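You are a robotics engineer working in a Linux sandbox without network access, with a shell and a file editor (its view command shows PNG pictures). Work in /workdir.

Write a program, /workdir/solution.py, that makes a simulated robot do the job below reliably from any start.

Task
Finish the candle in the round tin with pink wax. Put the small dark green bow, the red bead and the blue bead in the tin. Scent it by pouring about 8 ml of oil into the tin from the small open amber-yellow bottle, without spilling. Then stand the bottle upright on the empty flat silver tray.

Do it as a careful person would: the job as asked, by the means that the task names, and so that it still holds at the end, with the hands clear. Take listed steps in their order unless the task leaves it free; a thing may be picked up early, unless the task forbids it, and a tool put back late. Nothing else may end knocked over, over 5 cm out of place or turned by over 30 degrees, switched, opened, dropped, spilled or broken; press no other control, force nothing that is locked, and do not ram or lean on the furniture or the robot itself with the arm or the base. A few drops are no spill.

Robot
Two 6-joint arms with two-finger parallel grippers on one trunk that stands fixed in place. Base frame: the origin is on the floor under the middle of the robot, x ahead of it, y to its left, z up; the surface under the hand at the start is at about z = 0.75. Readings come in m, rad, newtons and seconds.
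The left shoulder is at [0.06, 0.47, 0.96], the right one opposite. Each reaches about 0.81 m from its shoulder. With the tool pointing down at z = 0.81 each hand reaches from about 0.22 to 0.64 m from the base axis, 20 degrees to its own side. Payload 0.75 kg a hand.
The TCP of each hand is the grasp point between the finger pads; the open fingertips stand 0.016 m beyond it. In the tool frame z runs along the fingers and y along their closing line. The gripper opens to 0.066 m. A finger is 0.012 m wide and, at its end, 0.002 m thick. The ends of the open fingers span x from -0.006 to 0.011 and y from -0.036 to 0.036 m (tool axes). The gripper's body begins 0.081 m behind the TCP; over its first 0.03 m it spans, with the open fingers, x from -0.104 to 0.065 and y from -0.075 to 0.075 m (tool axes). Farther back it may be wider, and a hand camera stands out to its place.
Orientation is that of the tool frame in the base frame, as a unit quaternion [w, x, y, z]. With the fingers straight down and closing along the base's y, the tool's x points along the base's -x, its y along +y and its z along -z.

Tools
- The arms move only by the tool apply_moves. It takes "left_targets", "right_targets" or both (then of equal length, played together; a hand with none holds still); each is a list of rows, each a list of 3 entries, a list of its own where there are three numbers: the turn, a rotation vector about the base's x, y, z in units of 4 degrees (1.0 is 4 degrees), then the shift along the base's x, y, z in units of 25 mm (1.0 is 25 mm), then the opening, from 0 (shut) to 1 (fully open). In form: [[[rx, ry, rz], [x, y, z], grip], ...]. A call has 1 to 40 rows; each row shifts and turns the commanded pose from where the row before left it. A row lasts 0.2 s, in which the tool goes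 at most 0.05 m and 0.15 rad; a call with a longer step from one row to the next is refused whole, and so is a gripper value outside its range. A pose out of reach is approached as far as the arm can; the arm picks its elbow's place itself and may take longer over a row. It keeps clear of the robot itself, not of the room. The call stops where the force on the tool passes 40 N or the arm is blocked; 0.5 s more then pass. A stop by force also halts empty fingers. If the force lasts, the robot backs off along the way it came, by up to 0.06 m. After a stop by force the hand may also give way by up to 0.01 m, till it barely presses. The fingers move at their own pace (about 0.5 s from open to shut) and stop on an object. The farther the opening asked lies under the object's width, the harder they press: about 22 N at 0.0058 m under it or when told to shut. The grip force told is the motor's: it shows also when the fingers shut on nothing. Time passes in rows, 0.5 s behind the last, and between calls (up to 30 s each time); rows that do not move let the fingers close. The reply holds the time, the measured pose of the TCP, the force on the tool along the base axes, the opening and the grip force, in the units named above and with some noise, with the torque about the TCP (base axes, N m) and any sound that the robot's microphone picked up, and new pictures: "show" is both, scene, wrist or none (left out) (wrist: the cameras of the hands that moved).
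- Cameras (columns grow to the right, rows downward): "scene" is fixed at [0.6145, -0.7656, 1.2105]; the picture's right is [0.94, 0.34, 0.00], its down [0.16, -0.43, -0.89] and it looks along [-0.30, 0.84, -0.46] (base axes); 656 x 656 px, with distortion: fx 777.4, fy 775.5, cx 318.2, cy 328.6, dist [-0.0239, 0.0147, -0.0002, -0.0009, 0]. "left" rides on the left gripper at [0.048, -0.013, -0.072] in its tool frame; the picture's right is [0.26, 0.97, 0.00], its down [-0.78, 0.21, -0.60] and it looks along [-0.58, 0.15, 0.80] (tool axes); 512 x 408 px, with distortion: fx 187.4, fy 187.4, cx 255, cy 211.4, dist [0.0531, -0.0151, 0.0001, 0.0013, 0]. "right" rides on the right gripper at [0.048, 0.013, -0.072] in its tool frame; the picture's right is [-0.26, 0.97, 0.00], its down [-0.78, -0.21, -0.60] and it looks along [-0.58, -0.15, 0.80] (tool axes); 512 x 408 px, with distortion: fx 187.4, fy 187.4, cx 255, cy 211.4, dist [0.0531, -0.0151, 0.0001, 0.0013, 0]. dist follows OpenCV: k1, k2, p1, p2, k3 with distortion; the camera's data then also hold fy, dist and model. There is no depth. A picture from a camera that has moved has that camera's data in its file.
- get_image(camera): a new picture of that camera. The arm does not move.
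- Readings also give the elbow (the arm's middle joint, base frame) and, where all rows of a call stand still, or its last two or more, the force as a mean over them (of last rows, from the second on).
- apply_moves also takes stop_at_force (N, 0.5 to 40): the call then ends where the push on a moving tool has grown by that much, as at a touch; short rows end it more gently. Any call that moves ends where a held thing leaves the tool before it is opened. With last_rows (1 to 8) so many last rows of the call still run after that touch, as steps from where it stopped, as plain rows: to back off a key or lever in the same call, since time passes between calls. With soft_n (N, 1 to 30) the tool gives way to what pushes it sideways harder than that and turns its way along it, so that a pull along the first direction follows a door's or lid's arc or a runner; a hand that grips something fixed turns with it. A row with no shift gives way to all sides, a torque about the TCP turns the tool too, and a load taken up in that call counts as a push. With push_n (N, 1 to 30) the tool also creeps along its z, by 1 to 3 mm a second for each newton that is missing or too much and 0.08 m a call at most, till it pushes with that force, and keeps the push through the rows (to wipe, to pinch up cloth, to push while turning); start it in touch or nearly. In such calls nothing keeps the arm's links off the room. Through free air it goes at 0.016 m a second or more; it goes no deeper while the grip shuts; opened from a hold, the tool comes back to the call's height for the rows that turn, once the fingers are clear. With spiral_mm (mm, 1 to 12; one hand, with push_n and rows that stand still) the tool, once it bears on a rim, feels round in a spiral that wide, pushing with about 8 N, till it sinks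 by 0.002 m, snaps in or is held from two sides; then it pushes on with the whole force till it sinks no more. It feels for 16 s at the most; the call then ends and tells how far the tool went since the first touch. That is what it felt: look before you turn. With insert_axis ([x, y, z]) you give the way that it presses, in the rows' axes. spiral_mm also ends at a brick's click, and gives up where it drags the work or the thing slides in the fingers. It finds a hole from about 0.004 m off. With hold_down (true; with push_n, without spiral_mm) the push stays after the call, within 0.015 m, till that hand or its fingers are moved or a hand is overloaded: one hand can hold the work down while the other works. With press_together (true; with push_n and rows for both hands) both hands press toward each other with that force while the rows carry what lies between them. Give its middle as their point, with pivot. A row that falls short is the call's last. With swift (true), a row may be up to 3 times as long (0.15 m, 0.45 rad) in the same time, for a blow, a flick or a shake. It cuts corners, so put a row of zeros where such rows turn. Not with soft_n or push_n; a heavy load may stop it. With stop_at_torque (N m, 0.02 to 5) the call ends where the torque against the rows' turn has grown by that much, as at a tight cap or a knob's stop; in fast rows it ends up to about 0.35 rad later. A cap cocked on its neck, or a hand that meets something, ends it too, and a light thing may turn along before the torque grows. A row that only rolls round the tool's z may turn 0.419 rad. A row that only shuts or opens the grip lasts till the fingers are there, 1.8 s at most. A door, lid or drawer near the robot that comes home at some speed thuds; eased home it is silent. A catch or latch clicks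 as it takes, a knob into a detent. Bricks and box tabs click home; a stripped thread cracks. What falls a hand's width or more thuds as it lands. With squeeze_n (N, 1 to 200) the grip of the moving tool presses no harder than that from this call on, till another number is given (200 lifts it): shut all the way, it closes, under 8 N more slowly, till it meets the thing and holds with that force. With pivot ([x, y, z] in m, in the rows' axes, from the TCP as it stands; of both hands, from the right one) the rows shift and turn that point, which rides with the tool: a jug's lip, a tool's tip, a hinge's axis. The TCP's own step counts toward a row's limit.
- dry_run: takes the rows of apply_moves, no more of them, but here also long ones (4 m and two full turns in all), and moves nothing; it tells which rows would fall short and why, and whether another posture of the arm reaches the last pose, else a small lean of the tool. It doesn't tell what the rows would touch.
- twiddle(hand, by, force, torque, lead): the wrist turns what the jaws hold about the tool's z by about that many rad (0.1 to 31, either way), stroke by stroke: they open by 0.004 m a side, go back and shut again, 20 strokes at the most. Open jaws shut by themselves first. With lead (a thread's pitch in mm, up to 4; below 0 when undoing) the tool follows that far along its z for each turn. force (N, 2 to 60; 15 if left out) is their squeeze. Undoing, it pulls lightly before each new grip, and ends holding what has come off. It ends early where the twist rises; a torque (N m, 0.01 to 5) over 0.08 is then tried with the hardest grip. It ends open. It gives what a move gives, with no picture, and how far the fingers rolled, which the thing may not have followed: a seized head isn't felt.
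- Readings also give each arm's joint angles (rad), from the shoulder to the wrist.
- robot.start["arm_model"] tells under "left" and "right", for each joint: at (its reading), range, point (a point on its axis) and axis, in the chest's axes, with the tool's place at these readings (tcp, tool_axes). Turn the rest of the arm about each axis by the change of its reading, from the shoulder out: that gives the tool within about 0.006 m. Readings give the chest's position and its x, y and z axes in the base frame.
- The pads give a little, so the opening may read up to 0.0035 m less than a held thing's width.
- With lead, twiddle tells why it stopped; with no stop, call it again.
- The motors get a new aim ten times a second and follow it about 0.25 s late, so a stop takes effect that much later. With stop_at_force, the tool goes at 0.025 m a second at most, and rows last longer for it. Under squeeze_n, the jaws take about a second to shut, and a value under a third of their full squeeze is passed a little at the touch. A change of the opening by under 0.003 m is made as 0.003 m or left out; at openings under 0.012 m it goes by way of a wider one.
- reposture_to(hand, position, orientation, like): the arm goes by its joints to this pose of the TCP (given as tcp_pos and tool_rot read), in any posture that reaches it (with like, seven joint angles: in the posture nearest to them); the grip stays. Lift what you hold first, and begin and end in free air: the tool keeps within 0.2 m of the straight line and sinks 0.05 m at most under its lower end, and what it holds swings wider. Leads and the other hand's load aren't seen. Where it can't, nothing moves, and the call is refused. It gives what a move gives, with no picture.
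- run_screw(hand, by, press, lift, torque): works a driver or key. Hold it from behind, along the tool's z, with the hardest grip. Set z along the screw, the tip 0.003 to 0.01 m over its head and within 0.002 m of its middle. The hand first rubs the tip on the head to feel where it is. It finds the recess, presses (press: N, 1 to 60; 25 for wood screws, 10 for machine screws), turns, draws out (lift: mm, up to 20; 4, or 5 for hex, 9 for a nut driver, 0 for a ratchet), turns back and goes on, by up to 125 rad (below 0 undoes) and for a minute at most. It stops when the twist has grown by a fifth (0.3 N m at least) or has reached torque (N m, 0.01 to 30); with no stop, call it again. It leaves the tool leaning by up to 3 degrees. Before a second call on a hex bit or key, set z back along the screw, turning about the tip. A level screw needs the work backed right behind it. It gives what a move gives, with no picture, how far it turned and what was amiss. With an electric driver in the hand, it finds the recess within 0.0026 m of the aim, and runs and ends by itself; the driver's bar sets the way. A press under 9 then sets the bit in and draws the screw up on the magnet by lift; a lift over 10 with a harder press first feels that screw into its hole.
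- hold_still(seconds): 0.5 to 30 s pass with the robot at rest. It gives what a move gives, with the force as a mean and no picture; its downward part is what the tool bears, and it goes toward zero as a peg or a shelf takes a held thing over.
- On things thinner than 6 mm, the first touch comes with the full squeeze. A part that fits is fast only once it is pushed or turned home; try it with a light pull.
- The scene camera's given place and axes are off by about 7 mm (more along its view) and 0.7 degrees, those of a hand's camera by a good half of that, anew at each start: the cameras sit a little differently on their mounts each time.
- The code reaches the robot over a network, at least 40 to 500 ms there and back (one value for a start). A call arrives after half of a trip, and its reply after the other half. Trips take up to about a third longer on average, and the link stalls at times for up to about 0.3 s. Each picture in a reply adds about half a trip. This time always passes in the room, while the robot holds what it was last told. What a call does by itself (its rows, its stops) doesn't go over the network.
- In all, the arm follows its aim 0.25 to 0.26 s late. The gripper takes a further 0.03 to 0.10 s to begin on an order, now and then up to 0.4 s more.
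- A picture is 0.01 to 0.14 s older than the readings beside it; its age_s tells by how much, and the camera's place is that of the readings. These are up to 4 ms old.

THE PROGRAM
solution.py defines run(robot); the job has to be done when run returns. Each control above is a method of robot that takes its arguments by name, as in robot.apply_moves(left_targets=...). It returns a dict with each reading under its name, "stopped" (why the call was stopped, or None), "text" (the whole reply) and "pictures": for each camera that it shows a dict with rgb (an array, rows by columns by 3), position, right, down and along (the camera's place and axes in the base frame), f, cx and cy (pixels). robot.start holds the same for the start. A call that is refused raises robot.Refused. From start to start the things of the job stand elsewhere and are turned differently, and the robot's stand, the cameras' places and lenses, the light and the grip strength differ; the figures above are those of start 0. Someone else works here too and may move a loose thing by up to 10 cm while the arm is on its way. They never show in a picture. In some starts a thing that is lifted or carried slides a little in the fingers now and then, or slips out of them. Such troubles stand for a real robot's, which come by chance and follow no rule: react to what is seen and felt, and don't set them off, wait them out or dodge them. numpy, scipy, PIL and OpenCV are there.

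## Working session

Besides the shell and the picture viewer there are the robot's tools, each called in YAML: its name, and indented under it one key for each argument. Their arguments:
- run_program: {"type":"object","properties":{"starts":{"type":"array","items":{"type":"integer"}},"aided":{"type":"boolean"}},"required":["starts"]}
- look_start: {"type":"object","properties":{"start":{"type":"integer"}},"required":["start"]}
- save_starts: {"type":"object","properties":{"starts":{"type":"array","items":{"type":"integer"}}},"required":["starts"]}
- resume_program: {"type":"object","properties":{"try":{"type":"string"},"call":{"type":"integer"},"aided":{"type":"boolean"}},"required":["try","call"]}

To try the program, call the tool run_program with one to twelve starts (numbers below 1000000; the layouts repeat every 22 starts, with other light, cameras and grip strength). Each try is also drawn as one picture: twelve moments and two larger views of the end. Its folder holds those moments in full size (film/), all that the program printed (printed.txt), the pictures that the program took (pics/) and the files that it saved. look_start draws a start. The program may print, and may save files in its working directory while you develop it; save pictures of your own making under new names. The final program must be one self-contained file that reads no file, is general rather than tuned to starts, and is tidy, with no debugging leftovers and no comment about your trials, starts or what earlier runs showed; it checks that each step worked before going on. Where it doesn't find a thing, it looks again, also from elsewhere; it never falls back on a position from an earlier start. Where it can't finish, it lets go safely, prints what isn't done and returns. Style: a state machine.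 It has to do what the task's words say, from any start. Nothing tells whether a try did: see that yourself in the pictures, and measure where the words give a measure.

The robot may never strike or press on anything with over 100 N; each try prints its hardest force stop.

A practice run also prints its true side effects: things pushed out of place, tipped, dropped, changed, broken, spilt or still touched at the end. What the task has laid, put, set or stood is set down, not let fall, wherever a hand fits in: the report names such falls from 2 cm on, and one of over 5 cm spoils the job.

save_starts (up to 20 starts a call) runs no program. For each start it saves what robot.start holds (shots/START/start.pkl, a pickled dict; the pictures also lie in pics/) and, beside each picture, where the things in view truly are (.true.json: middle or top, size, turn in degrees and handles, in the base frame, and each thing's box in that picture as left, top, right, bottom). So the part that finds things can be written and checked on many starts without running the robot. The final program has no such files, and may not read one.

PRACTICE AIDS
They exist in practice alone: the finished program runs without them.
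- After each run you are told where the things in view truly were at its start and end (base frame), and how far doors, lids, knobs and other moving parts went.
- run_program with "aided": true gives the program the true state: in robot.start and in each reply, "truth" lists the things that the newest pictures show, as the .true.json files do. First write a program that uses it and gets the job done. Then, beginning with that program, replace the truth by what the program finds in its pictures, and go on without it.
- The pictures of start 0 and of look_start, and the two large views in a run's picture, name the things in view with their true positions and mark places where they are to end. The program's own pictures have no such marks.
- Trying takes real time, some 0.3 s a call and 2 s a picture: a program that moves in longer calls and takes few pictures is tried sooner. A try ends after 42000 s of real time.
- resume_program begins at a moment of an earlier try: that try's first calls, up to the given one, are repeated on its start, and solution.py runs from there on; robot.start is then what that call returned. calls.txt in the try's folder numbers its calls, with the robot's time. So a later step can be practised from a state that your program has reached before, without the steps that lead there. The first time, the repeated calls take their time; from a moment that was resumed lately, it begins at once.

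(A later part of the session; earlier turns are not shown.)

View /workdir/viz/a.png

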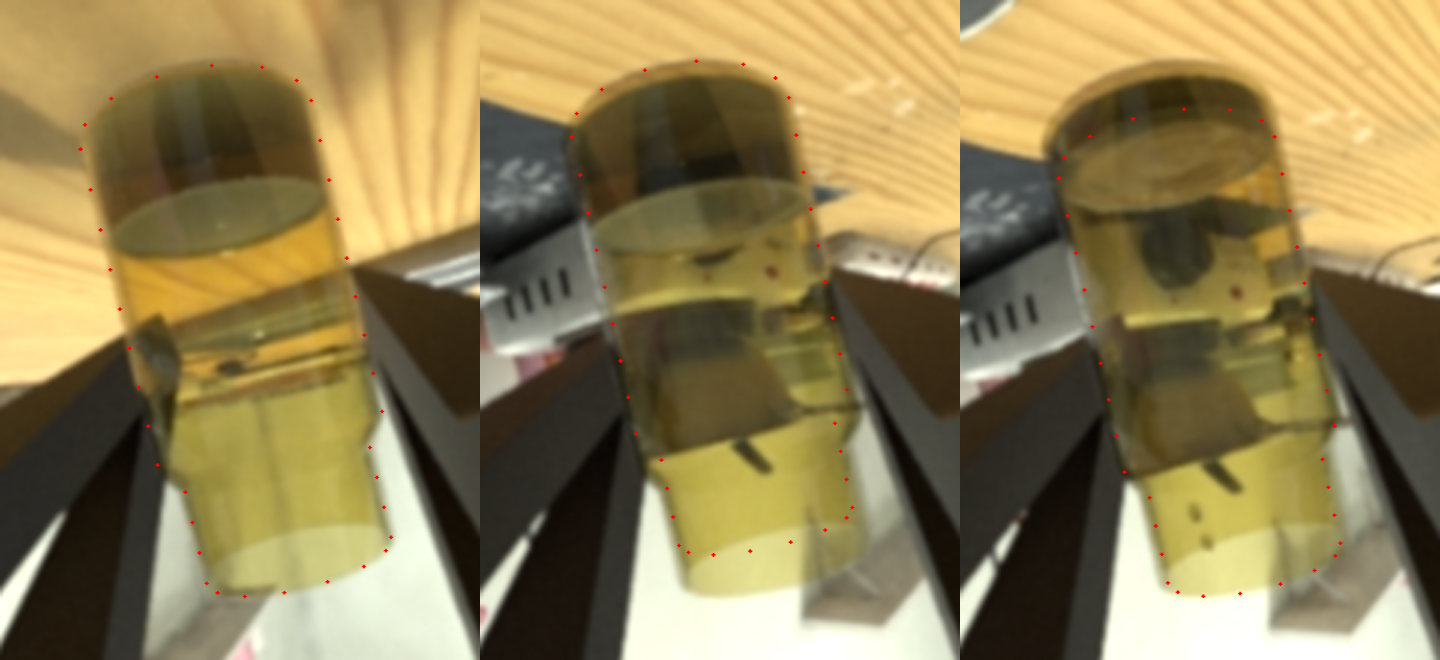

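View /workdir/viz/b.png

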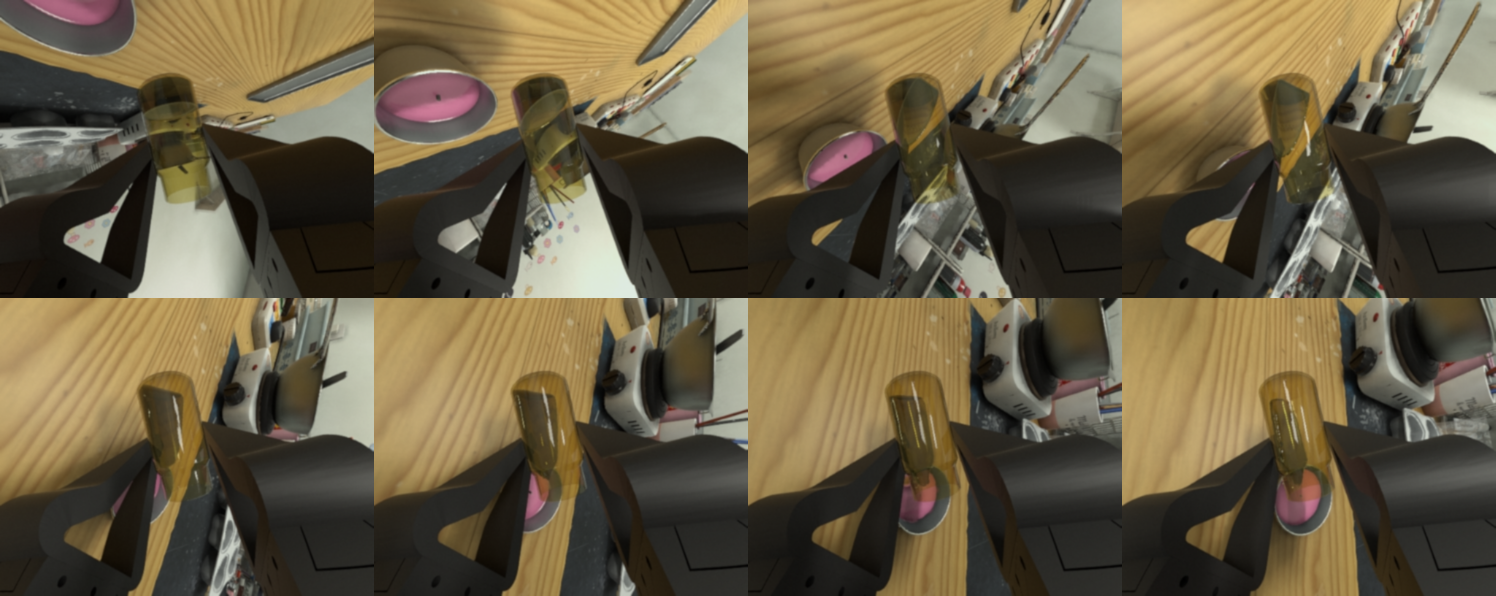

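```bash
cd /workdir; ls; ls src dev runs; wc -l src/*.py; cat src/a_head.py src/b_arm.py
```

```text
dev
pics
runs
shots
solution.py
src
start0
viz
dev:
__pycache__
an1.py
an2.py
an3.py
an4.py
an5.py
arm0.py
base.py
cal.pkl
crops.py
fing.py
fing2.py
fing3.pkl
fing3.py
kin.py
map.npz
mk.sh
mkmap.py
off.py
plot.py
pnp0.py
rec.py
reg.py
sol.py
svopt.py
t1.py
t2.py
t3.py
t4.py
t5.py
tab.py
v1.py

runs:
003_start0
004_start0
004_start22
005_start0
006_start22
007_start0
008_start12
008_start13
008_start15
008_start16
008_start20
008_start26
008_start28
008_start3
008_start31
008_start33
008_start39
008_start8

src:
a_head.py
b_arm.py
c_view.py
d_blobs.py
e_calib.py
f_large.py
   60 src/a_head.py
  128 src/b_arm.py
  123 src/c_view.py
   78 src/d_blobs.py
   38 src/e_calib.py
  131 src/f_large.py
  558 total
"""Finish a candle: put a bow and two beads in the tin, pour oil in, stand the bottle on the tray.

Lengths are in metres, angles in radians, volumes in millilitres, places in the base frame.
"""
import math
from dataclasses import dataclass, field

import cv2
import numpy as np
from scipy.optimize import least_squares
from scipy.spatial.transform import Rotation

TABLE = 0.75
UP = np.array([0.0, 0.0, 1.0])


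class Trouble(Exception):
    """A step has not worked."""


# ---------------------------------------------------------------------------------------------
# Geometry

def rot(axis, angle):
    """Rotation matrices about x, y or z (0, 1, 2) for an array of angles."""
    angle = np.asarray(angle, float)
    i, j = (axis + 1) % 3, (axis + 2) % 3
    out = np.zeros(angle.shape + (3, 3))
    out[..., axis, axis] = 1
    out[..., i, i] = out[..., j, j] = np.cos(angle)
    out[..., j, i], out[..., i, j] = np.sin(angle), -np.sin(angle)
    return out


def turn(vector):
    return Rotation.from_rotvec(vector).as_matrix()


def turn_of(matrix):
    return Rotation.from_matrix(matrix).as_rotvec()


def length(vectors):
    return np.linalg.norm(vectors, axis=-1)


def unit(vectors):
    return vectors / (length(vectors)[..., None] + 1e-12)


def level(heading):
    """Level unit vectors with these headings."""
    return rot(2, heading)[..., 0]


def tool_axes(heading, lean):
    """The tool with its closing line level and its fingers leaning from straight down to `heading`."""
    return rot(2, heading) @ rot(1, math.pi - np.asarray(lean))


# ---------------------------------------------------------------------------------------------
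# Arms

UPPER_ARM, FOREARM, HAND = np.array([0.0596, 0.0, 0.3]), 0.3, 0.1997
JOINT_LOW = np.array([-2.9, -1.5, 0.45, -2.9, 0.22, -2.9])      # clear of stops and singular postures
JOINT_HIGH = np.array([2.9, 1.18, 2.95, 2.9, 2.1, 2.9])
SLACK = np.array([2.5, 18, 9, 5, 5, 7]) * 1e-3                  # how far a joint trails its aim
FULL_OPENING = 0.066


class Arm:
    """One arm. A posture is six true joint angles; `errors` holds what the readings lack."""

    def __init__(self, robot, side):
        self.robot, self.side = robot, side
        self.mirror = 1 if side == "right" else -1
        self.errors = np.zeros(15)      # joint offsets, shift of the shoulder, turn and shift of the camera
        self.mount = np.zeros(3)        # that last shift as the fingertips show it
        self.opening = FULL_OPENING
        self.read(robot.start)
        self.aim, self.play = self.reading.copy(), np.zeros(6)

    def joints_in(self, reply):
        m = self.mirror
        return np.array(reply[self.side + "_joint angles"])[[0, 1, 3, 4, 5, 6]] * [m, 1, 1, m, 1, m]

    def read(self, reply):
        self.reading = self.joints_in(reply)
        self.width = reply[self.side + "_gripper_width"]

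    @property
    def shoulder(self):
        return np.array([0.06, -0.47 * self.mirror, 0.96]) + self.errors[6:9]

    @property
    def posture(self):
        return self.reading + self.errors[:6]

    @property
    def pose(self):
        return self.forward(self.posture)

    def links(self, q):
        """Elbow, wrist and tool axes of postures."""
        axes = rot(2, q[..., 0]) @ rot(1, q[..., 1])
        elbow = self.shoulder + axes @ UPPER_ARM
        axes = axes @ rot(1, q[..., 2])
        wrist = elbow + FOREARM * axes[..., 2]
        return elbow, wrist, axes @ rot(2, q[..., 3]) @ rot(1, q[..., 4]) @ rot(2, q[..., 5])

    def forward(self, q):
        _, wrist, axes = self.links(q)
        return wrist + HAND * axes[..., 2], axes

    def inverse(self, place, axes):
        """Postures for tool poses; NaN where there is none."""
        x, y, z = np.moveaxis(place - HAND * axes[..., 2] - self.shoulder, -1, 0)
        upper, kink = length(UPPER_ARM), math.atan2(UPPER_ARM[0], UPPER_ARM[2])
        cosine = (x * x + y * y + z * z - upper ** 2 - FOREARM ** 2) / (2 * upper * FOREARM)
        bend = np.arccos(np.clip(cosine, -1, 1))
        waist = np.arctan2(y, x)
        pitch = np.arctan2(np.hypot(x, y), z) - np.arctan2(FOREARM * np.sin(bend), upper + FOREARM * np.cos(bend))
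        w = np.swapaxes(rot(2, waist) @ rot(1, pitch + bend), -1, -2) @ axes
        q = np.stack([waist, pitch - kink, bend + kink, np.arctan2(w[..., 1, 2], w[..., 0, 2]),
                      np.arccos(np.clip(w[..., 2, 2], -1, 1)), np.arctan2(w[..., 2, 1], -w[..., 2, 0])], -1)
        return np.where(((q > JOINT_LOW) & (q < JOINT_HIGH)).all(-1, keepdims=True), q, np.nan)

    def line(self, start, place, axes):
        """The postures along a straight line from the posture `start` to a pose, or None."""
        from_place, from_axes = self.forward(start)
        swing = turn_of(axes @ from_axes.T)
        share = np.linspace(0, 1, 2 + int(max(length(place - from_place) / 0.01, length(swing) / 0.06)))[1:, None]
        path = np.vstack([start, self.inverse(from_place + share * (place - from_place), turn(share * swing) @ from_axes)])
        return path if np.abs(np.diff(path, axis=0)).max() < 0.4 else None

    def follow(self, path, speed=0.15, spin=0.45, **options):
        """Move through postures, leading each joint by its slack."""
        steps = np.maximum(length(np.diff(self.forward(path)[0], axis=0)) / speed,
                           np.abs(np.diff(path, axis=0)).sum(1) / 2 / spin)
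        steps = np.maximum(steps, np.abs(np.diff(path, axis=0)).max(1) / spin)
        clock = np.r_[0, np.cumsum(steps + 1e-9)]
        times = np.linspace(0, clock[-1], 2 + int(clock[-1] / 0.2))
        postures = np.stack([np.interp(times, clock, joint) for joint in path.T], -1)
        sag, lead, aims = self.aim - self.play - self.posture, self.play, []
        for before, after in zip(postures, postures[1:]):
            lead = np.clip(lead + SLACK * (after - before) / 0.001, -SLACK, SLACK)
            aims.append(after + sag + lead)
        self.send(aims, **options)

    def settle(self, place, axes, within=0.0015, tries=4):
        """Close in on a pose near by; returns the distance left."""
        for _ in range(tries):
            now, now_axes = self.pose
            goal = self.inverse(place, now_axes if length(turn_of(axes @ now_axes.T)) < 0.02 else axes)
            if length(place - now) < within or np.isnan(goal).any():
                break
            gap = goal - self.posture
            worth = np.abs(gap) > np.array([1, 1, 1.5, 4, 3, 6]) * 1e-3
            self.send([self.aim + np.where(worth, 0.85 * gap + np.sign(gap) * SLACK - self.play, -self.play / 2)])
        return length(place - self.pose[0])

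    def grip(self, opening, **options):
        self.opening = opening
        self.send([self.aim] * 4, **options)

    def send(self, aims, **options):
        """Give the motors these aims, a row each."""
        aims = np.vstack([self.aim, aims])
        places, axes = self.forward(aims)
        turns = turn_of(axes[1:] @ np.swapaxes(axes[:-1], 1, 2))
        rows = []
        for swing, shift in zip(turns, np.diff(places, axis=0)):
            parts = 1 + int(max(length(swing) / 0.145, length(shift) / 0.048))
            rows += [[(np.degrees(swing) / 4 / parts).tolist(), (shift / 0.025 / parts).tolist(),
                      self.opening / FULL_OPENING]] * parts
        before = self.reading
        for first in range(0, len(rows), 40):
            reply = self.robot.apply_moves(**{self.side + "_targets": rows[first:first + 40]}, **options)
            self.read(reply)
            if reply["stopped"]:
                self.aim, self.play = self.reading.copy(), np.zeros(6)
                raise Trouble(f"the {self.side} arm stopped: {reply['stopped']}")
        moved = self.reading - before
        self.play = np.clip(self.play + aims[-1] - self.aim - moved, -SLACK, SLACK)
        self.play = np.where(np.abs(moved) > 0.015, np.sign(aims[-1] - aims[max(-4, -len(aims))]) * SLACK, self.play)
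        self.aim = aims[-1]
```

```bash
cd /workdir; cat src/c_view.py src/d_blobs.py src/e_calib.py
```

```text
# ---------------------------------------------------------------------------------------------
# Pictures

WOOD = np.array([0.72, 0.60, 0.37])     # the bench top in balanced colour

# One finger in the tool frame, y counted from its pad: the outline that the hand's camera sees,
# and the corners of a wedge that holds it.
FINGER_OUTLINE = np.array([[13.8, 17, -14.7], [9, 0, 15.3], [-1, 0, 15.3], [-12.8, 3.4, -14.7]]) * 1e-3
FINGER_WEDGE = np.array([[9, 0, 15.5], [-1, 0, 15.5], [14, 17, -15], [-14, 2, -15], [18, 0, -40], [18, 28, -40],
                         [-25, 2, -40], [-30, 2, -60]]) * 1e-3


def white_balance(rgb):
    """The gains that give the bench top its proper colour."""
    r, g, b = pixels = rgb.reshape(-1, 3)[::7].T + 1.0
    wooden = (r > 1.05 * g) & (r < 1.6 * g) & (g > 1.25 * b) & (r > 60)
    return WOOD / np.median(pixels[:, wooden], axis=1) if wooden.mean() > 0.02 else np.full(3, 1 / 255)


def sample(image, pixels):
    """Picture values at pixel positions of any shape."""
    flat = pixels.reshape(-1, 2).astype(np.float32)
    padded = np.vstack([flat, np.zeros((-len(flat) % 1024, 2), np.float32)]).reshape(-1, 1024, 2)
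    values = cv2.remap(image, padded, None, cv2.INTER_LINEAR, borderMode=cv2.BORDER_REPLICATE)
    return values.reshape((-1,) + image.shape[2:])[:len(flat)].reshape(pixels.shape[:-1] + image.shape[2:])


def search(score, start, spread, rounds=8, count=600):
    """The values near `start` with the best score (cross-entropy method), and that score."""
    random = np.random.default_rng(0)
    middle, spread = np.array(start, float), np.array(spread, float)
    for step in range(rounds):
        trials = middle + spread * random.standard_normal((count, len(middle)))
        scores = score(trials, 1 - step / (rounds - 1))
        best = trials[np.argsort(-scores)[:count // 25]]
        middle, spread = best.mean(0), 0.8 * best.std(0) + 0.25 * spread
    return middle, scores.max()


class View:
    """A picture in balanced colour, with the camera's pose as corrected by `errors`."""

    def __init__(self, picture, gains, errors, arm=None):
        self.colour = cv2.GaussianBlur(picture["rgb"] * gains.astype(np.float32), (0, 0), 0.7)
        self.yellow = ratio(self.colour[..., 1], self.colour[..., 2])
        self.focal = np.array([picture["f"], picture.get("fy", picture["f"])])
        self.reach = 0.0026 * self.focal[0]     # where a pixel gets too wide for a bead
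        self.centre = np.array([picture["cx"], picture["cy"]])
        self.lens = np.array(picture.get("dist", np.zeros(5)), float)
        self.told_place = np.array(picture["position"], float)
        self.told_axes = turn(turn_of(np.array([picture["right"], picture["down"], picture["along"]]).T))
        self.arm, self.errors = arm, errors
        if arm:
            self.reading, self.width = arm.reading, arm.width
            tcp, axes = arm.forward(arm.reading)
            self.told_place = (self.told_place - tcp + errors[6:9]) @ axes
            self.told_axes = axes.T @ self.told_axes
        self.correct()
        self.mask_fingers()

    def correct(self):
        self.tool = self.arm.forward(self.reading + self.errors[:6]) if self.arm else (np.zeros(3), np.eye(3))
        self.place = self.from_tool(self.told_place + self.errors[-3:])
        self.axes = self.tool[1] @ self.told_axes @ turn(self.errors[-6:-3])

    def project(self, points):
        local = (points - self.place) @ self.axes
        flat = local[..., :2] / np.maximum(local[..., 2:], 1e-3)
        square = np.minimum((flat ** 2).sum(-1, keepdims=True), 3.5)
        k1, k2, p1, p2, _ = self.lens
        bent = flat * (1 + k1 * square + k2 * square ** 2 + 2 * (flat @ [[p2], [p1]])) + square * [p2, p1]
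        return bent * self.focal + self.centre

    def rays(self, pixels):
        matrix = np.array([[self.focal[0], 0, self.centre[0]], [0, self.focal[1], self.centre[1]], [0, 0, 1]])
        flat = cv2.undistortPoints(np.array(pixels, float).reshape(-1, 1, 2), matrix, self.lens)[:, 0]
        return unit(np.c_[flat, np.ones(len(flat))] @ self.axes.T).reshape(np.shape(pixels)[:-1] + (3,))

    def at_height(self, pixels, z):
        """Where the pixels' rays come down to the height z."""
        rays = self.rays(pixels)
        return self.place + rays * ((z - self.place[2]) / np.minimum(rays[..., 2], -1e-3))[..., None]

    def from_tool(self, points):
        return self.tool[0] + points @ self.tool[1].T

    def shows(self, points):
        """Which points are in the picture, near enough to tell, and not behind the fingers."""
        return (sample(self.free, self.project(points)) > 0) & (length(points - self.place) < self.reach)

    def across(self, image, line, gap):
        """How much greater `image` is on the right of each piece of a line than on its left; 0 if hidden."""
        pixels = self.project(line)
        middles, steps = (pixels[..., 1:, :] + pixels[..., :-1, :]) / 2, np.diff(pixels, axis=-2)
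        right = gap * unit(steps[..., ::-1] * [-1, 1])
        return (sample(image, middles + right) - sample(image, middles - right)) * sample(self.free, middles)

    def mask_fingers(self):
        mask = np.ones(self.colour.shape[:2], np.uint8)
        for side in (1, -1) if self.arm else ():
            wedge = (FINGER_WEDGE + [0, self.width / 2, 0]) * [1, side, 1]
            corners = np.clip(self.project(self.from_tool(wedge)), -2000, 2000)
            corners = np.vstack([corners, self.centre + [[900 * side, 200], [900 * side, 1000]]])
            cv2.fillConvexPoly(mask, cv2.convexHull(corners.astype(np.int32)), 0)
        self.free = cv2.erode(mask, np.ones((5, 5), np.uint8), borderValue=0)


def mount_shift(views):
    """How far a hand's camera sits off its nominal place, from the outline of the open fingers."""
    view = views[0]
    view.free[:] = 1
    light = np.log(0.1 + np.percentile([v.colour[..., 0] for v in views], 75, axis=0)).astype(np.float32)
    edge = np.vstack([np.linspace(a, b, n, endpoint=False) for a, b, n in zip(FINGER_OUTLINE, FINGER_OUTLINE[1:], (10, 4, 10))])
    edge = edge + [0, view.width / 2, 0]
    edges = view.from_tool(np.array([edge, edge[::-1] * [1, -1, 1]]))

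    def score(shifts, coarse):
        moved = edges - (shifts @ view.tool[1].T)[:, None, None]
        return np.tanh(view.across(light, moved, 1 + 2 * coarse) / 0.8).mean((1, 2))

    return view.errors[-3:] + search(score, np.zeros(3), np.full(3, 0.005), 10, 1500)[0]


# ---------------------------------------------------------------------------------------------
# Small things, found by their colour

BOW, RED_BEAD, BLUE_BEAD, TIN, CAP, PALE_BEAD = "green bow", "red bead", "blue bead", "tin", "cap", "pale bead"


@dataclass
class Kind:
    colour: object      # how well balanced r, g, b match it; 1 is the edge of the thing
    eye: float          # height of what that colour shows
    span: tuple         # least and greatest width of that
    radius: float
    height: float


def ratio(a, b):
    return np.log((a + 0.03) / (b + 0.03))


KINDS = {
    BOW: Kind(lambda r, g, b: np.minimum(ratio(0.6, r) / 0.45, (ratio(g, b) + 0.15) / 0.15),
              0.003, (0.007, 0.021), 0.011, 0.005),
    RED_BEAD: Kind(lambda r, g, b: np.minimum(ratio(r, g) / 0.5, ratio(r, b) / 0.4), 0.0065, (0.008, 0.018), 0.0065, 0.013),
    BLUE_BEAD: Kind(lambda r, g, b: np.minimum(ratio(b, r) / 0.3, ratio(b, g) / 0.19), 0.0065, (0.006, 0.018), 0.0065, 0.013),
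    TIN: Kind(lambda r, g, b: np.minimum(np.minimum(ratio(r, g) / 0.22, ratio(b, g) / 0.05), r / 0.5),
              0.018, (0.022, 0.06), 0.029, 0.026),
    CAP: Kind(lambda r, g, b: np.minimum(b / 0.6, 0.2 / (np.abs(ratio(r, b)) + 1e-3)), 0.015, (0.018, 0.043), 0.018, 0.015),
    PALE_BEAD: Kind(lambda r, g, b: np.minimum(0.3 / (np.abs(ratio(r, b)) + 1e-3), b / 0.4),
                    0.0065, (0.007, 0.017), 0.0065, 0.013),
}


@dataclass
class Sighting:
    view: View
    pixel: np.ndarray
    place: np.ndarray
    heading: float      # of its long side
    on_wood: float      # the share of its surroundings that is bare bench
    strength: float     # how well its colour matches


def woodiness(colour):
    r, g, b = np.moveaxis(colour, -1, 0)
    return (np.abs(ratio(r, g) - 0.19) < 0.13) & (np.abs(ratio(g, b) - 0.47) < 0.25) & (r > 0.3)


def sightings(view, name, floor=TABLE):
    """The patches in a picture that have the colour and the size of a thing lying at the height `floor`."""
    kind = KINDS[name]
    match = kind.colour(*np.moveaxis(view.colour, -1, 0))
    mask = (match > 1).astype(np.uint8)
    found = []
    for contour in cv2.findContours(mask, cv2.RETR_LIST, cv2.CHAIN_APPROX_NONE)[0]:
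        if len(contour) < 6 or cv2.contourArea(contour, True) > 0 or not view.free[contour[:, 0, 1], contour[:, 0, 0]].all():
            continue
        patch = cv2.fillPoly(np.zeros_like(mask), [contour if name == BOW else cv2.convexHull(contour)], 1)
        pixels = np.argwhere(patch)[:, ::-1]
        rays, points = view.rays(pixels), view.at_height(pixels, floor + kind.eye)
        distance = length(points - view.place)
        areas = (rays @ view.axes[:, 2]) ** 3 * distance ** 2 / view.focal.prod()
        if distance.max() > view.reach:
            continue
        if "bead" in name:
            place = view.at_height(view.project(view.place + (areas / distance ** 2) @ rays * 1e3), floor + kind.eye)
        else:
            areas = areas / -rays[:, 2]
            place = areas @ points / areas.sum()
        spread, directions = np.linalg.eigh(np.cov(points[:, :2].T))
        if not kind.span[0] < 2 * math.sqrt(areas.sum() / math.pi) < kind.span[1] or spread[1] > (1.2 * kind.radius) ** 2:
            continue
        ring = place + (kind.radius + 0.012) * level(np.arange(16) * math.pi / 8)
        found.append(Sighting(view, view.project(place), place, math.atan2(*directions[::-1, 1]),
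                              woodiness(sample(view.colour, view.project(ring))).mean(),
                              np.percentile(match[patch > 0], 75)))
    return found


def agreed(seen, within):
    """Groups of sightings, one a view, that agree on a place; the best supported comes first."""
    groups, seen = [], list(seen)
    while seen:
        places = np.array([s.place for s in seen])
        near = length(places[:, None] - places) < within
        middle = np.median(places[near[near.sum(1).argmax()]], axis=0)
        gaps = length(places - middle)
        order = [i for i in np.argsort(-gaps) if gaps[i] <= max(within, gaps.min())]
        groups.append(list({id(seen[i].view): seen[i] for i in order}.values()))
        seen = [s for i, s in enumerate(seen) if i not in order]
    return groups


def calibrate(views, tracks):
    """Fit the errors of arms and cameras so that all sightings in a track meet in one place."""
    owners = list({id(view.errors): view for view in views}.values())
    expected = np.concatenate([np.r_[np.zeros(12), v.arm.mount] if v.arm else np.zeros(6) for v in owners])
    spread = np.concatenate([np.repeat([0.02, 0.05, 0.005, 0.006, 0.0008] if v.arm else [0.007, 0.006], 3) for v in owners])
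    places = np.array([np.median([s.place for s in track], axis=0) for track in tracks])
    marks = [(view, [(i, s.pixel) for i, track in enumerate(tracks) for s in track if s.view is view]) for view in views]

    def misfit(values):
        *errors, flat = np.split(values, np.cumsum([len(v.errors) for v in owners]))
        places[:, :2] = flat.reshape(-1, 2)
        for owner, error in zip(owners, errors):
            owner.errors[:] = error
        gaps = []
        for view, mark in marks:
            view.correct()
            gaps += [(view.project(places[i]) - pixel) / (0.5 if view.arm else 1.0) for i, pixel in mark]
        gaps = np.array(gaps) / (1 + length(np.array(gaps))[:, None] ** 2 / 2) ** 0.3
        return np.r_[gaps.ravel(), (np.concatenate(errors) - expected) / spread]

    start = np.concatenate([v.errors for v in owners] + [places[:, :2].ravel()])
    misfit(least_squares(misfit, start, x_scale=0.01, max_nfev=25, ftol=1e-4).x)
```

```bash
cd /workdir; cat src/f_large.py; cat dev/rec.py dev/off.py dev/mk.sh; cat solution.py
```

```text
# ---------------------------------------------------------------------------------------------
# Larger things, found by their shape

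BOTTLE, TRAY = "bottle", "tray"
BOTTLE_RADIUS, NECK_RADIUS, BOTTLE_HEIGHT = 0.0175, 0.0145, 0.067
BOTTLE_SIDE = np.array([(h, BOTTLE_RADIUS) for h in np.linspace(0.001, 0.048, 9)]
                       + [(h, NECK_RADIUS) for h in np.linspace(0.053, BOTTLE_HEIGHT, 4)])
TRAY_HALF, TRAY_HEIGHT = np.array([0.11, 0.065]), 0.012
POT_RADIUS, POT_RIM = 0.07, TABLE + 0.129
HANDLE_END, HANDLE_HALF_WIDTH, HANDLE_LEVEL = 0.185, 0.012, TABLE + 0.125
CELL = 0.004


def chart(z):
    """A level grid over the part of the bench that the arms can work in."""
    x, y = np.meshgrid(np.arange(0.15, 0.9, CELL), np.arange(-0.5, 0.55, CELL), indexing="ij")
    return np.stack([x, y, np.full_like(x, z)], -1)


def overhead(views, measure, points):
    """The mean of a measure of colour over the views that show each point from above; 0 where none does."""
    total, count = 0, 0.5
    for view in views:
        shown = view.shows(points) & (unit(points - view.place)[..., 2] < -0.3)
        total, count = total + shown * measure(sample(view.colour, view.project(points))), count + shown
    return (total / count).astype(np.float32)


def greyness(colour):
    """1 on bare metal, -1 on the bench, 0 on anything else."""
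    r, g, b = np.moveaxis(colour, -1, 0)
    return 1.0 * ((np.abs(ratio(r, b)) < 0.22) & (np.abs(ratio(r, g)) < 0.12) & (g > 0.27)) - woodiness(colour)


def yellowness(colour):
    return ratio(colour[..., 1], colour[..., 2])


def find_tray(views):
    """The tray's middle and heading, and how well it matches (1 at best)."""
    grid = chart(TABLE + 0.006)
    grey = overhead(views, greyness, grid)
    offsets = grid[:71, :71] - grid[35, 35]
    best = (-1, None, None)
    for heading in np.radians(np.arange(0, 180, 3)):
        beyond = (np.abs(offsets @ rot(2, heading))[..., :2] - TRAY_HALF).max(-1)
        inside, around = beyond < -0.003, (beyond > 0.003) & (beyond < 0.016)
        match = cv2.filter2D(grey, -1, (inside / inside.sum() - around / around.sum()) / 2, borderType=cv2.BORDER_CONSTANT)
        if match.max() > best[0]:
            best = (match.max(), grid.reshape(-1, 3)[match.argmax()], heading)
    return best[1], best[2], best[0]


def find_pot(views):
    """The middle of the melting pot's rim, the heading of its wire handle, and how well the rim matches."""
    grid = chart(POT_RIM)
    light = overhead(views, lambda colour: np.log(colour.min(-1) + 0.1) - np.log(0.4), grid)
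    offsets = grid[:41, :41] - grid[20, 20]
    radii, angles = length(offsets), np.arctan2(offsets[..., 1], offsets[..., 0])
    match = 0
    for part in range(12):
        sector = np.floor(angles * 6 / math.pi) % 12 == part
        rim, well = sector & (np.abs(radii - POT_RADIUS) < 0.004), sector & (np.abs(radii - POT_RADIUS + 0.016) < 0.006)
        match = match + np.tanh(cv2.filter2D(light, -1, rim / rim.sum() - well / well.sum()) / 0.25) / 12
    middle = grid.reshape(-1, 3)[match.argmax()] * [1, 1, 0] + HANDLE_LEVEL * UP

    headings = np.radians(np.arange(0, 360, 1.0))[:, None]
    spine = middle + np.linspace(POT_RADIUS + 0.03, HANDLE_END - 0.012, 12)[:, None] * level(headings)
    votes = 0
    for view in views:
        blue = np.log(view.colour[..., 2] + 0.1)
        gap = 0.002 * view.focal[0] / length(middle - view.place) + 0.5
        for side in (1, -1):
            wire, step = spine + side * HANDLE_HALF_WIDTH * level(headings + math.pi / 2), 0.003 * level(headings + math.pi / 2)
            ridge = view.across(blue, wire - step, gap) - view.across(blue, wire + step, gap)
            votes = votes + np.abs(np.tanh(ridge / 0.3).mean(-1))
    return middle, headings[votes.argmax(), 0], match.max(), votes


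def around_bottle(eye, foot, axis):
    """Directions square to bottles' axes, toward the eye and to its side, and the distance to the eye."""
    toward = eye - foot
    toward = toward - (toward * axis).sum(-1, keepdims=True) * axis
    return unit(toward)[:, None], np.cross(axis, unit(toward))[:, None], length(toward)[:, None, None]


def bottle_outline(eye, foot, axis):
    """The outlines of bottles as seen from `eye`."""
    toward, aside, distance = around_bottle(eye, foot, axis)
    heights, radii = BOTTLE_SIDE[:, :1], BOTTLE_SIDE[:, 1:]
    grazing = np.arccos(np.minimum(radii / distance, 1))
    above = ((eye - foot) * axis).sum(-1)[:, None, None] > BOTTLE_HEIGHT
    share = np.linspace(0, 1, 8)[1:-1, None]
    mouth = grazing[:, -1:] + share * (np.where(above, 2 * math.pi, 0) - 2 * grazing[:, -1:])
    angles = np.concatenate([grazing, mouth, -grazing[:, ::-1], (2 * share - 1) * grazing[:, :1], grazing[:, :1]], 1)
    order = np.r_[np.arange(len(radii)), [-1] * 6, np.arange(len(radii))[::-1], [0] * 7]
    return foot[:, None] + heights[order] * axis[:, None] + radii[order] * (np.cos(angles) * toward + np.sin(angles) * aside)


def bottle_match(views, foot, axis, coarse):
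    """How well bottles match the pictures: up to 1 for each that shows them whole."""
    total = 0
    for view in views:
        gap = 1.2 + coarse * view.focal[0] / length(foot.mean(0) - view.place)
        contrast = view.across(view.yellow, bottle_outline(view.place, foot, axis), gap)
        total = total + np.tanh(-contrast / 0.2).mean(-1)
    return total


def find_bottle(views, near=None, floor=TABLE):
    """The foot of the standing bottle and how well it matches; looks within 12 cm of `near` if given."""
    feet = chart(floor).reshape(-1, 3)
    if near is not None:
        feet = feet[length(feet - near) < 0.12]
    body = feet[:, None] + np.outer([0.012, 0.03, 0.048], UP)
    hint = 0
    for view in views:
        aside = 0.026 * unit(np.cross(UP, view.place - feet))[:, None]
        middle, left, right = (sample(view.yellow, view.project(body + k * aside)) for k in (0, 1, -1))
        hint = hint + (np.clip(middle - np.maximum(left, right), -0.1, 0.25) * view.shows(body)).mean(-1)
    found = []
    for _ in range(3):
        start = feet[hint.argmax()]
        hint[length(feet - start) < 0.025] = -np.inf
        flat, match = search(lambda trials, coarse: bottle_match(
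            views, np.c_[trials, np.full(len(trials), floor)], UP + 0 * trials[:, :1], 0.004 * coarse), start[:2], [0.007] * 2, 6, 150)
        found.append((match, np.r_[flat, floor]))
    match, foot = max(found, key=lambda pair: pair[0])
    return foot, match / max(1, sum(view.shows(foot + np.outer([0.01, 0.035, 0.06], UP)).mean() for view in views)), found


"""dev only: records calls and replies"""
import pickle,cv2,numpy as np,time
class Rec:
    def __init__(s,robot):
        s._r=robot;s.start=robot.start;s.Refused=robot.Refused;s.log=[];s._f=open('log.pkl','wb');s._add('start',{},robot.start);s.tag='';s.last=robot.start
    def _add(s,name,kw,r):
        d=dict(r);d['pictures']={k:{**p,'rgb':cv2.imencode('.png',p['rgb'],[cv2.IMWRITE_PNG_COMPRESSION,1])[1]} for k,p in r.get('pictures',{}).items()}
        pickle.dump(dict(name=name,kw=kw,r=d,tag=getattr(s,'tag','') if name!='start' else ''),s._f);s._f.flush();s.n=s.__dict__.get('n',-1)+1
    def __getattr__(s,name):
        f=getattr(s._r,name)
        def g(*a,**kw):
            r=f(*a,**kw);s._add(name,kw,r);s.last=r;return r
        return g
def load(run):
    o=[];f=open(f'/workdir/runs/{run}/log.pkl','rb')
    while True:
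        try:e=pickle.load(f)
        except Exception:break
        for p in e['r']['pictures'].values():p['rgb']=cv2.imdecode(p['rgb'],1)
        o.append(e)
    return o
import sys;sys.path.insert(0,'/workdir/dev')
from sol import *
from rec import load
from tab import truth
from plot import sheet
import glob,os,pickle,time
np.set_printoptions(precision=1,suppress=True,linewidth=190)
TN={BOW:'green resin bow',RED_BEAD:'red glass bead',BLUE_BEAD:'blue glass bead',TIN:'candle tin',CAP:'yellow fragrance oil bottle cap',PALE_BEAD:'white glass bead','bottle':'yellow fragrance oil bottle','tray':'cooling tray'}
class Fake:
    def __init__(s,start):s.start=start
def views_of(run,upto=None):
    L=load(run);rb=Fake(L[0]['r']);arms={s:Arm(rb,s) for s in('left','right')};G={k:white_balance(p['rgb']) for k,p in rb.start['pictures'].items()};se=np.zeros(6);V=[]
    for i,e in enumerate(L[:upto]):
        r=e['r']
        if 'left_joint angles' in r:
            for a in arms.values():a.read(r)
        for k,p in r['pictures'].items():
            v=View(p,G[k],arms[k].errors if k in arms else se,arms.get(k));v.cam=k;v.i=i;v.tag=e['tag'];v.truth=r.get('truth');V.append(v)
    s=int(run.split('start')[1]);T=truth(s%22);T={k:np.array(T[n]['centre']) for k,n in TN.items() if n in T}
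    return arms,V,T
RUNS=[os.path.basename(r) for r in sorted(glob.glob('/workdir/runs/00[78]*'))]
def calib(arms,V):
    for s,a in arms.items():a.mount=a.errors[12:]=mount_shift([v for v in V if v.arm is a])
    for v in V:v.correct();v.mask_fingers()
    for names,within in(([RED_BEAD,BLUE_BEAD,TIN,CAP],.05),(list(KINDS),.008)):
        tr=[]
        for n in names:
            G=agreed([s for v in V for s in sightings(v,n) if .15<s.place[0]<.72 and abs(s.place[1])<.45 and s.on_wood>.6],within)
            if G and len(G[0])>2:tr.append(G[0])
        calibrate(V,tr)
    return tr

def cached(run):
    arms,V,T=views_of(run);C=pickle.load(open('/workdir/dev/cal.pkl','rb'))[run]
    arms['left'].errors[:]=C[0];arms['right'].errors[:]=C[1];[v for v in V if v.cam=='scene'][0].errors[:]=C[2]
    for v in V:v.correct();v.mask_fingers()
    P={n:np.median([s.place for s in agreed([s for v in V for s in sightings(v,n) if s.on_wood>.6 and s.place[0]<.7],.005)[0]],0) for n in(RED_BEAD,CAP,TIN)}
    d=np.mean([P[n]-T[n] for n in P],0)*[1,1,0];T={k:t+d for k,t in T.items()};T['off']=T[CAP]*[1,1,0]-[.36,-.04,0]
    return arms,V,T
def u8(c):return (np.clip(c[...,::-1],0,1)*255).astype(np.uint8).copy()
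cd /workdir; cat src/*.py > dev/sol.py
import sys
sys.path.insert(0,'/workdir/dev')
from sol import *
from rec import Rec
SURVEY={'right':[(.35,-.25,-30,15),(.5,-.25,-90,30),(.35,0,0,0),(.3,-.1,120,0),(.55,-.2,120,30),(.55,-.2,60,0),(.45,-.3,60,45),(.48,-.3,0,10)],
'left':[(.55,.25,30,0),(.45,.15,30,0),(.45,.15,-30,0),(.35,0,0,0),(.35,.05,-90,45),(.45,0,-120,45),(.25,-.05,-120,0),(.35,.2,-30,30)]}
def run(robot):
    robot=Rec(robot);f=open('out.txt','w',buffering=1)
    arms={s:Arm(robot,s) for s in('left','right')}
    def go(a,p,R):
        q=a.inverse(np.array(p),R);a.follow(np.linspace(a.posture,q,20));print(a.side,(a.posture-q).round(3),((a.pose[0]-p)*1e3).round(1),file=f)
    def park(a):go(a,[.3,-.45*a.mirror,1.0],tool_axes(0,0))
    park(arms['right'])
    for s in('left','right'):
        a=arms[s]
        for x,y,h,l in SURVEY[s]:
            go(a,[x,y,.96],tool_axes(math.radians(h),math.radians(l)));r=robot.get_image(camera=s)
        park(a)
    r=robot.get_image(camera='scene');print(r.keys(),r['text'],file=f)
```

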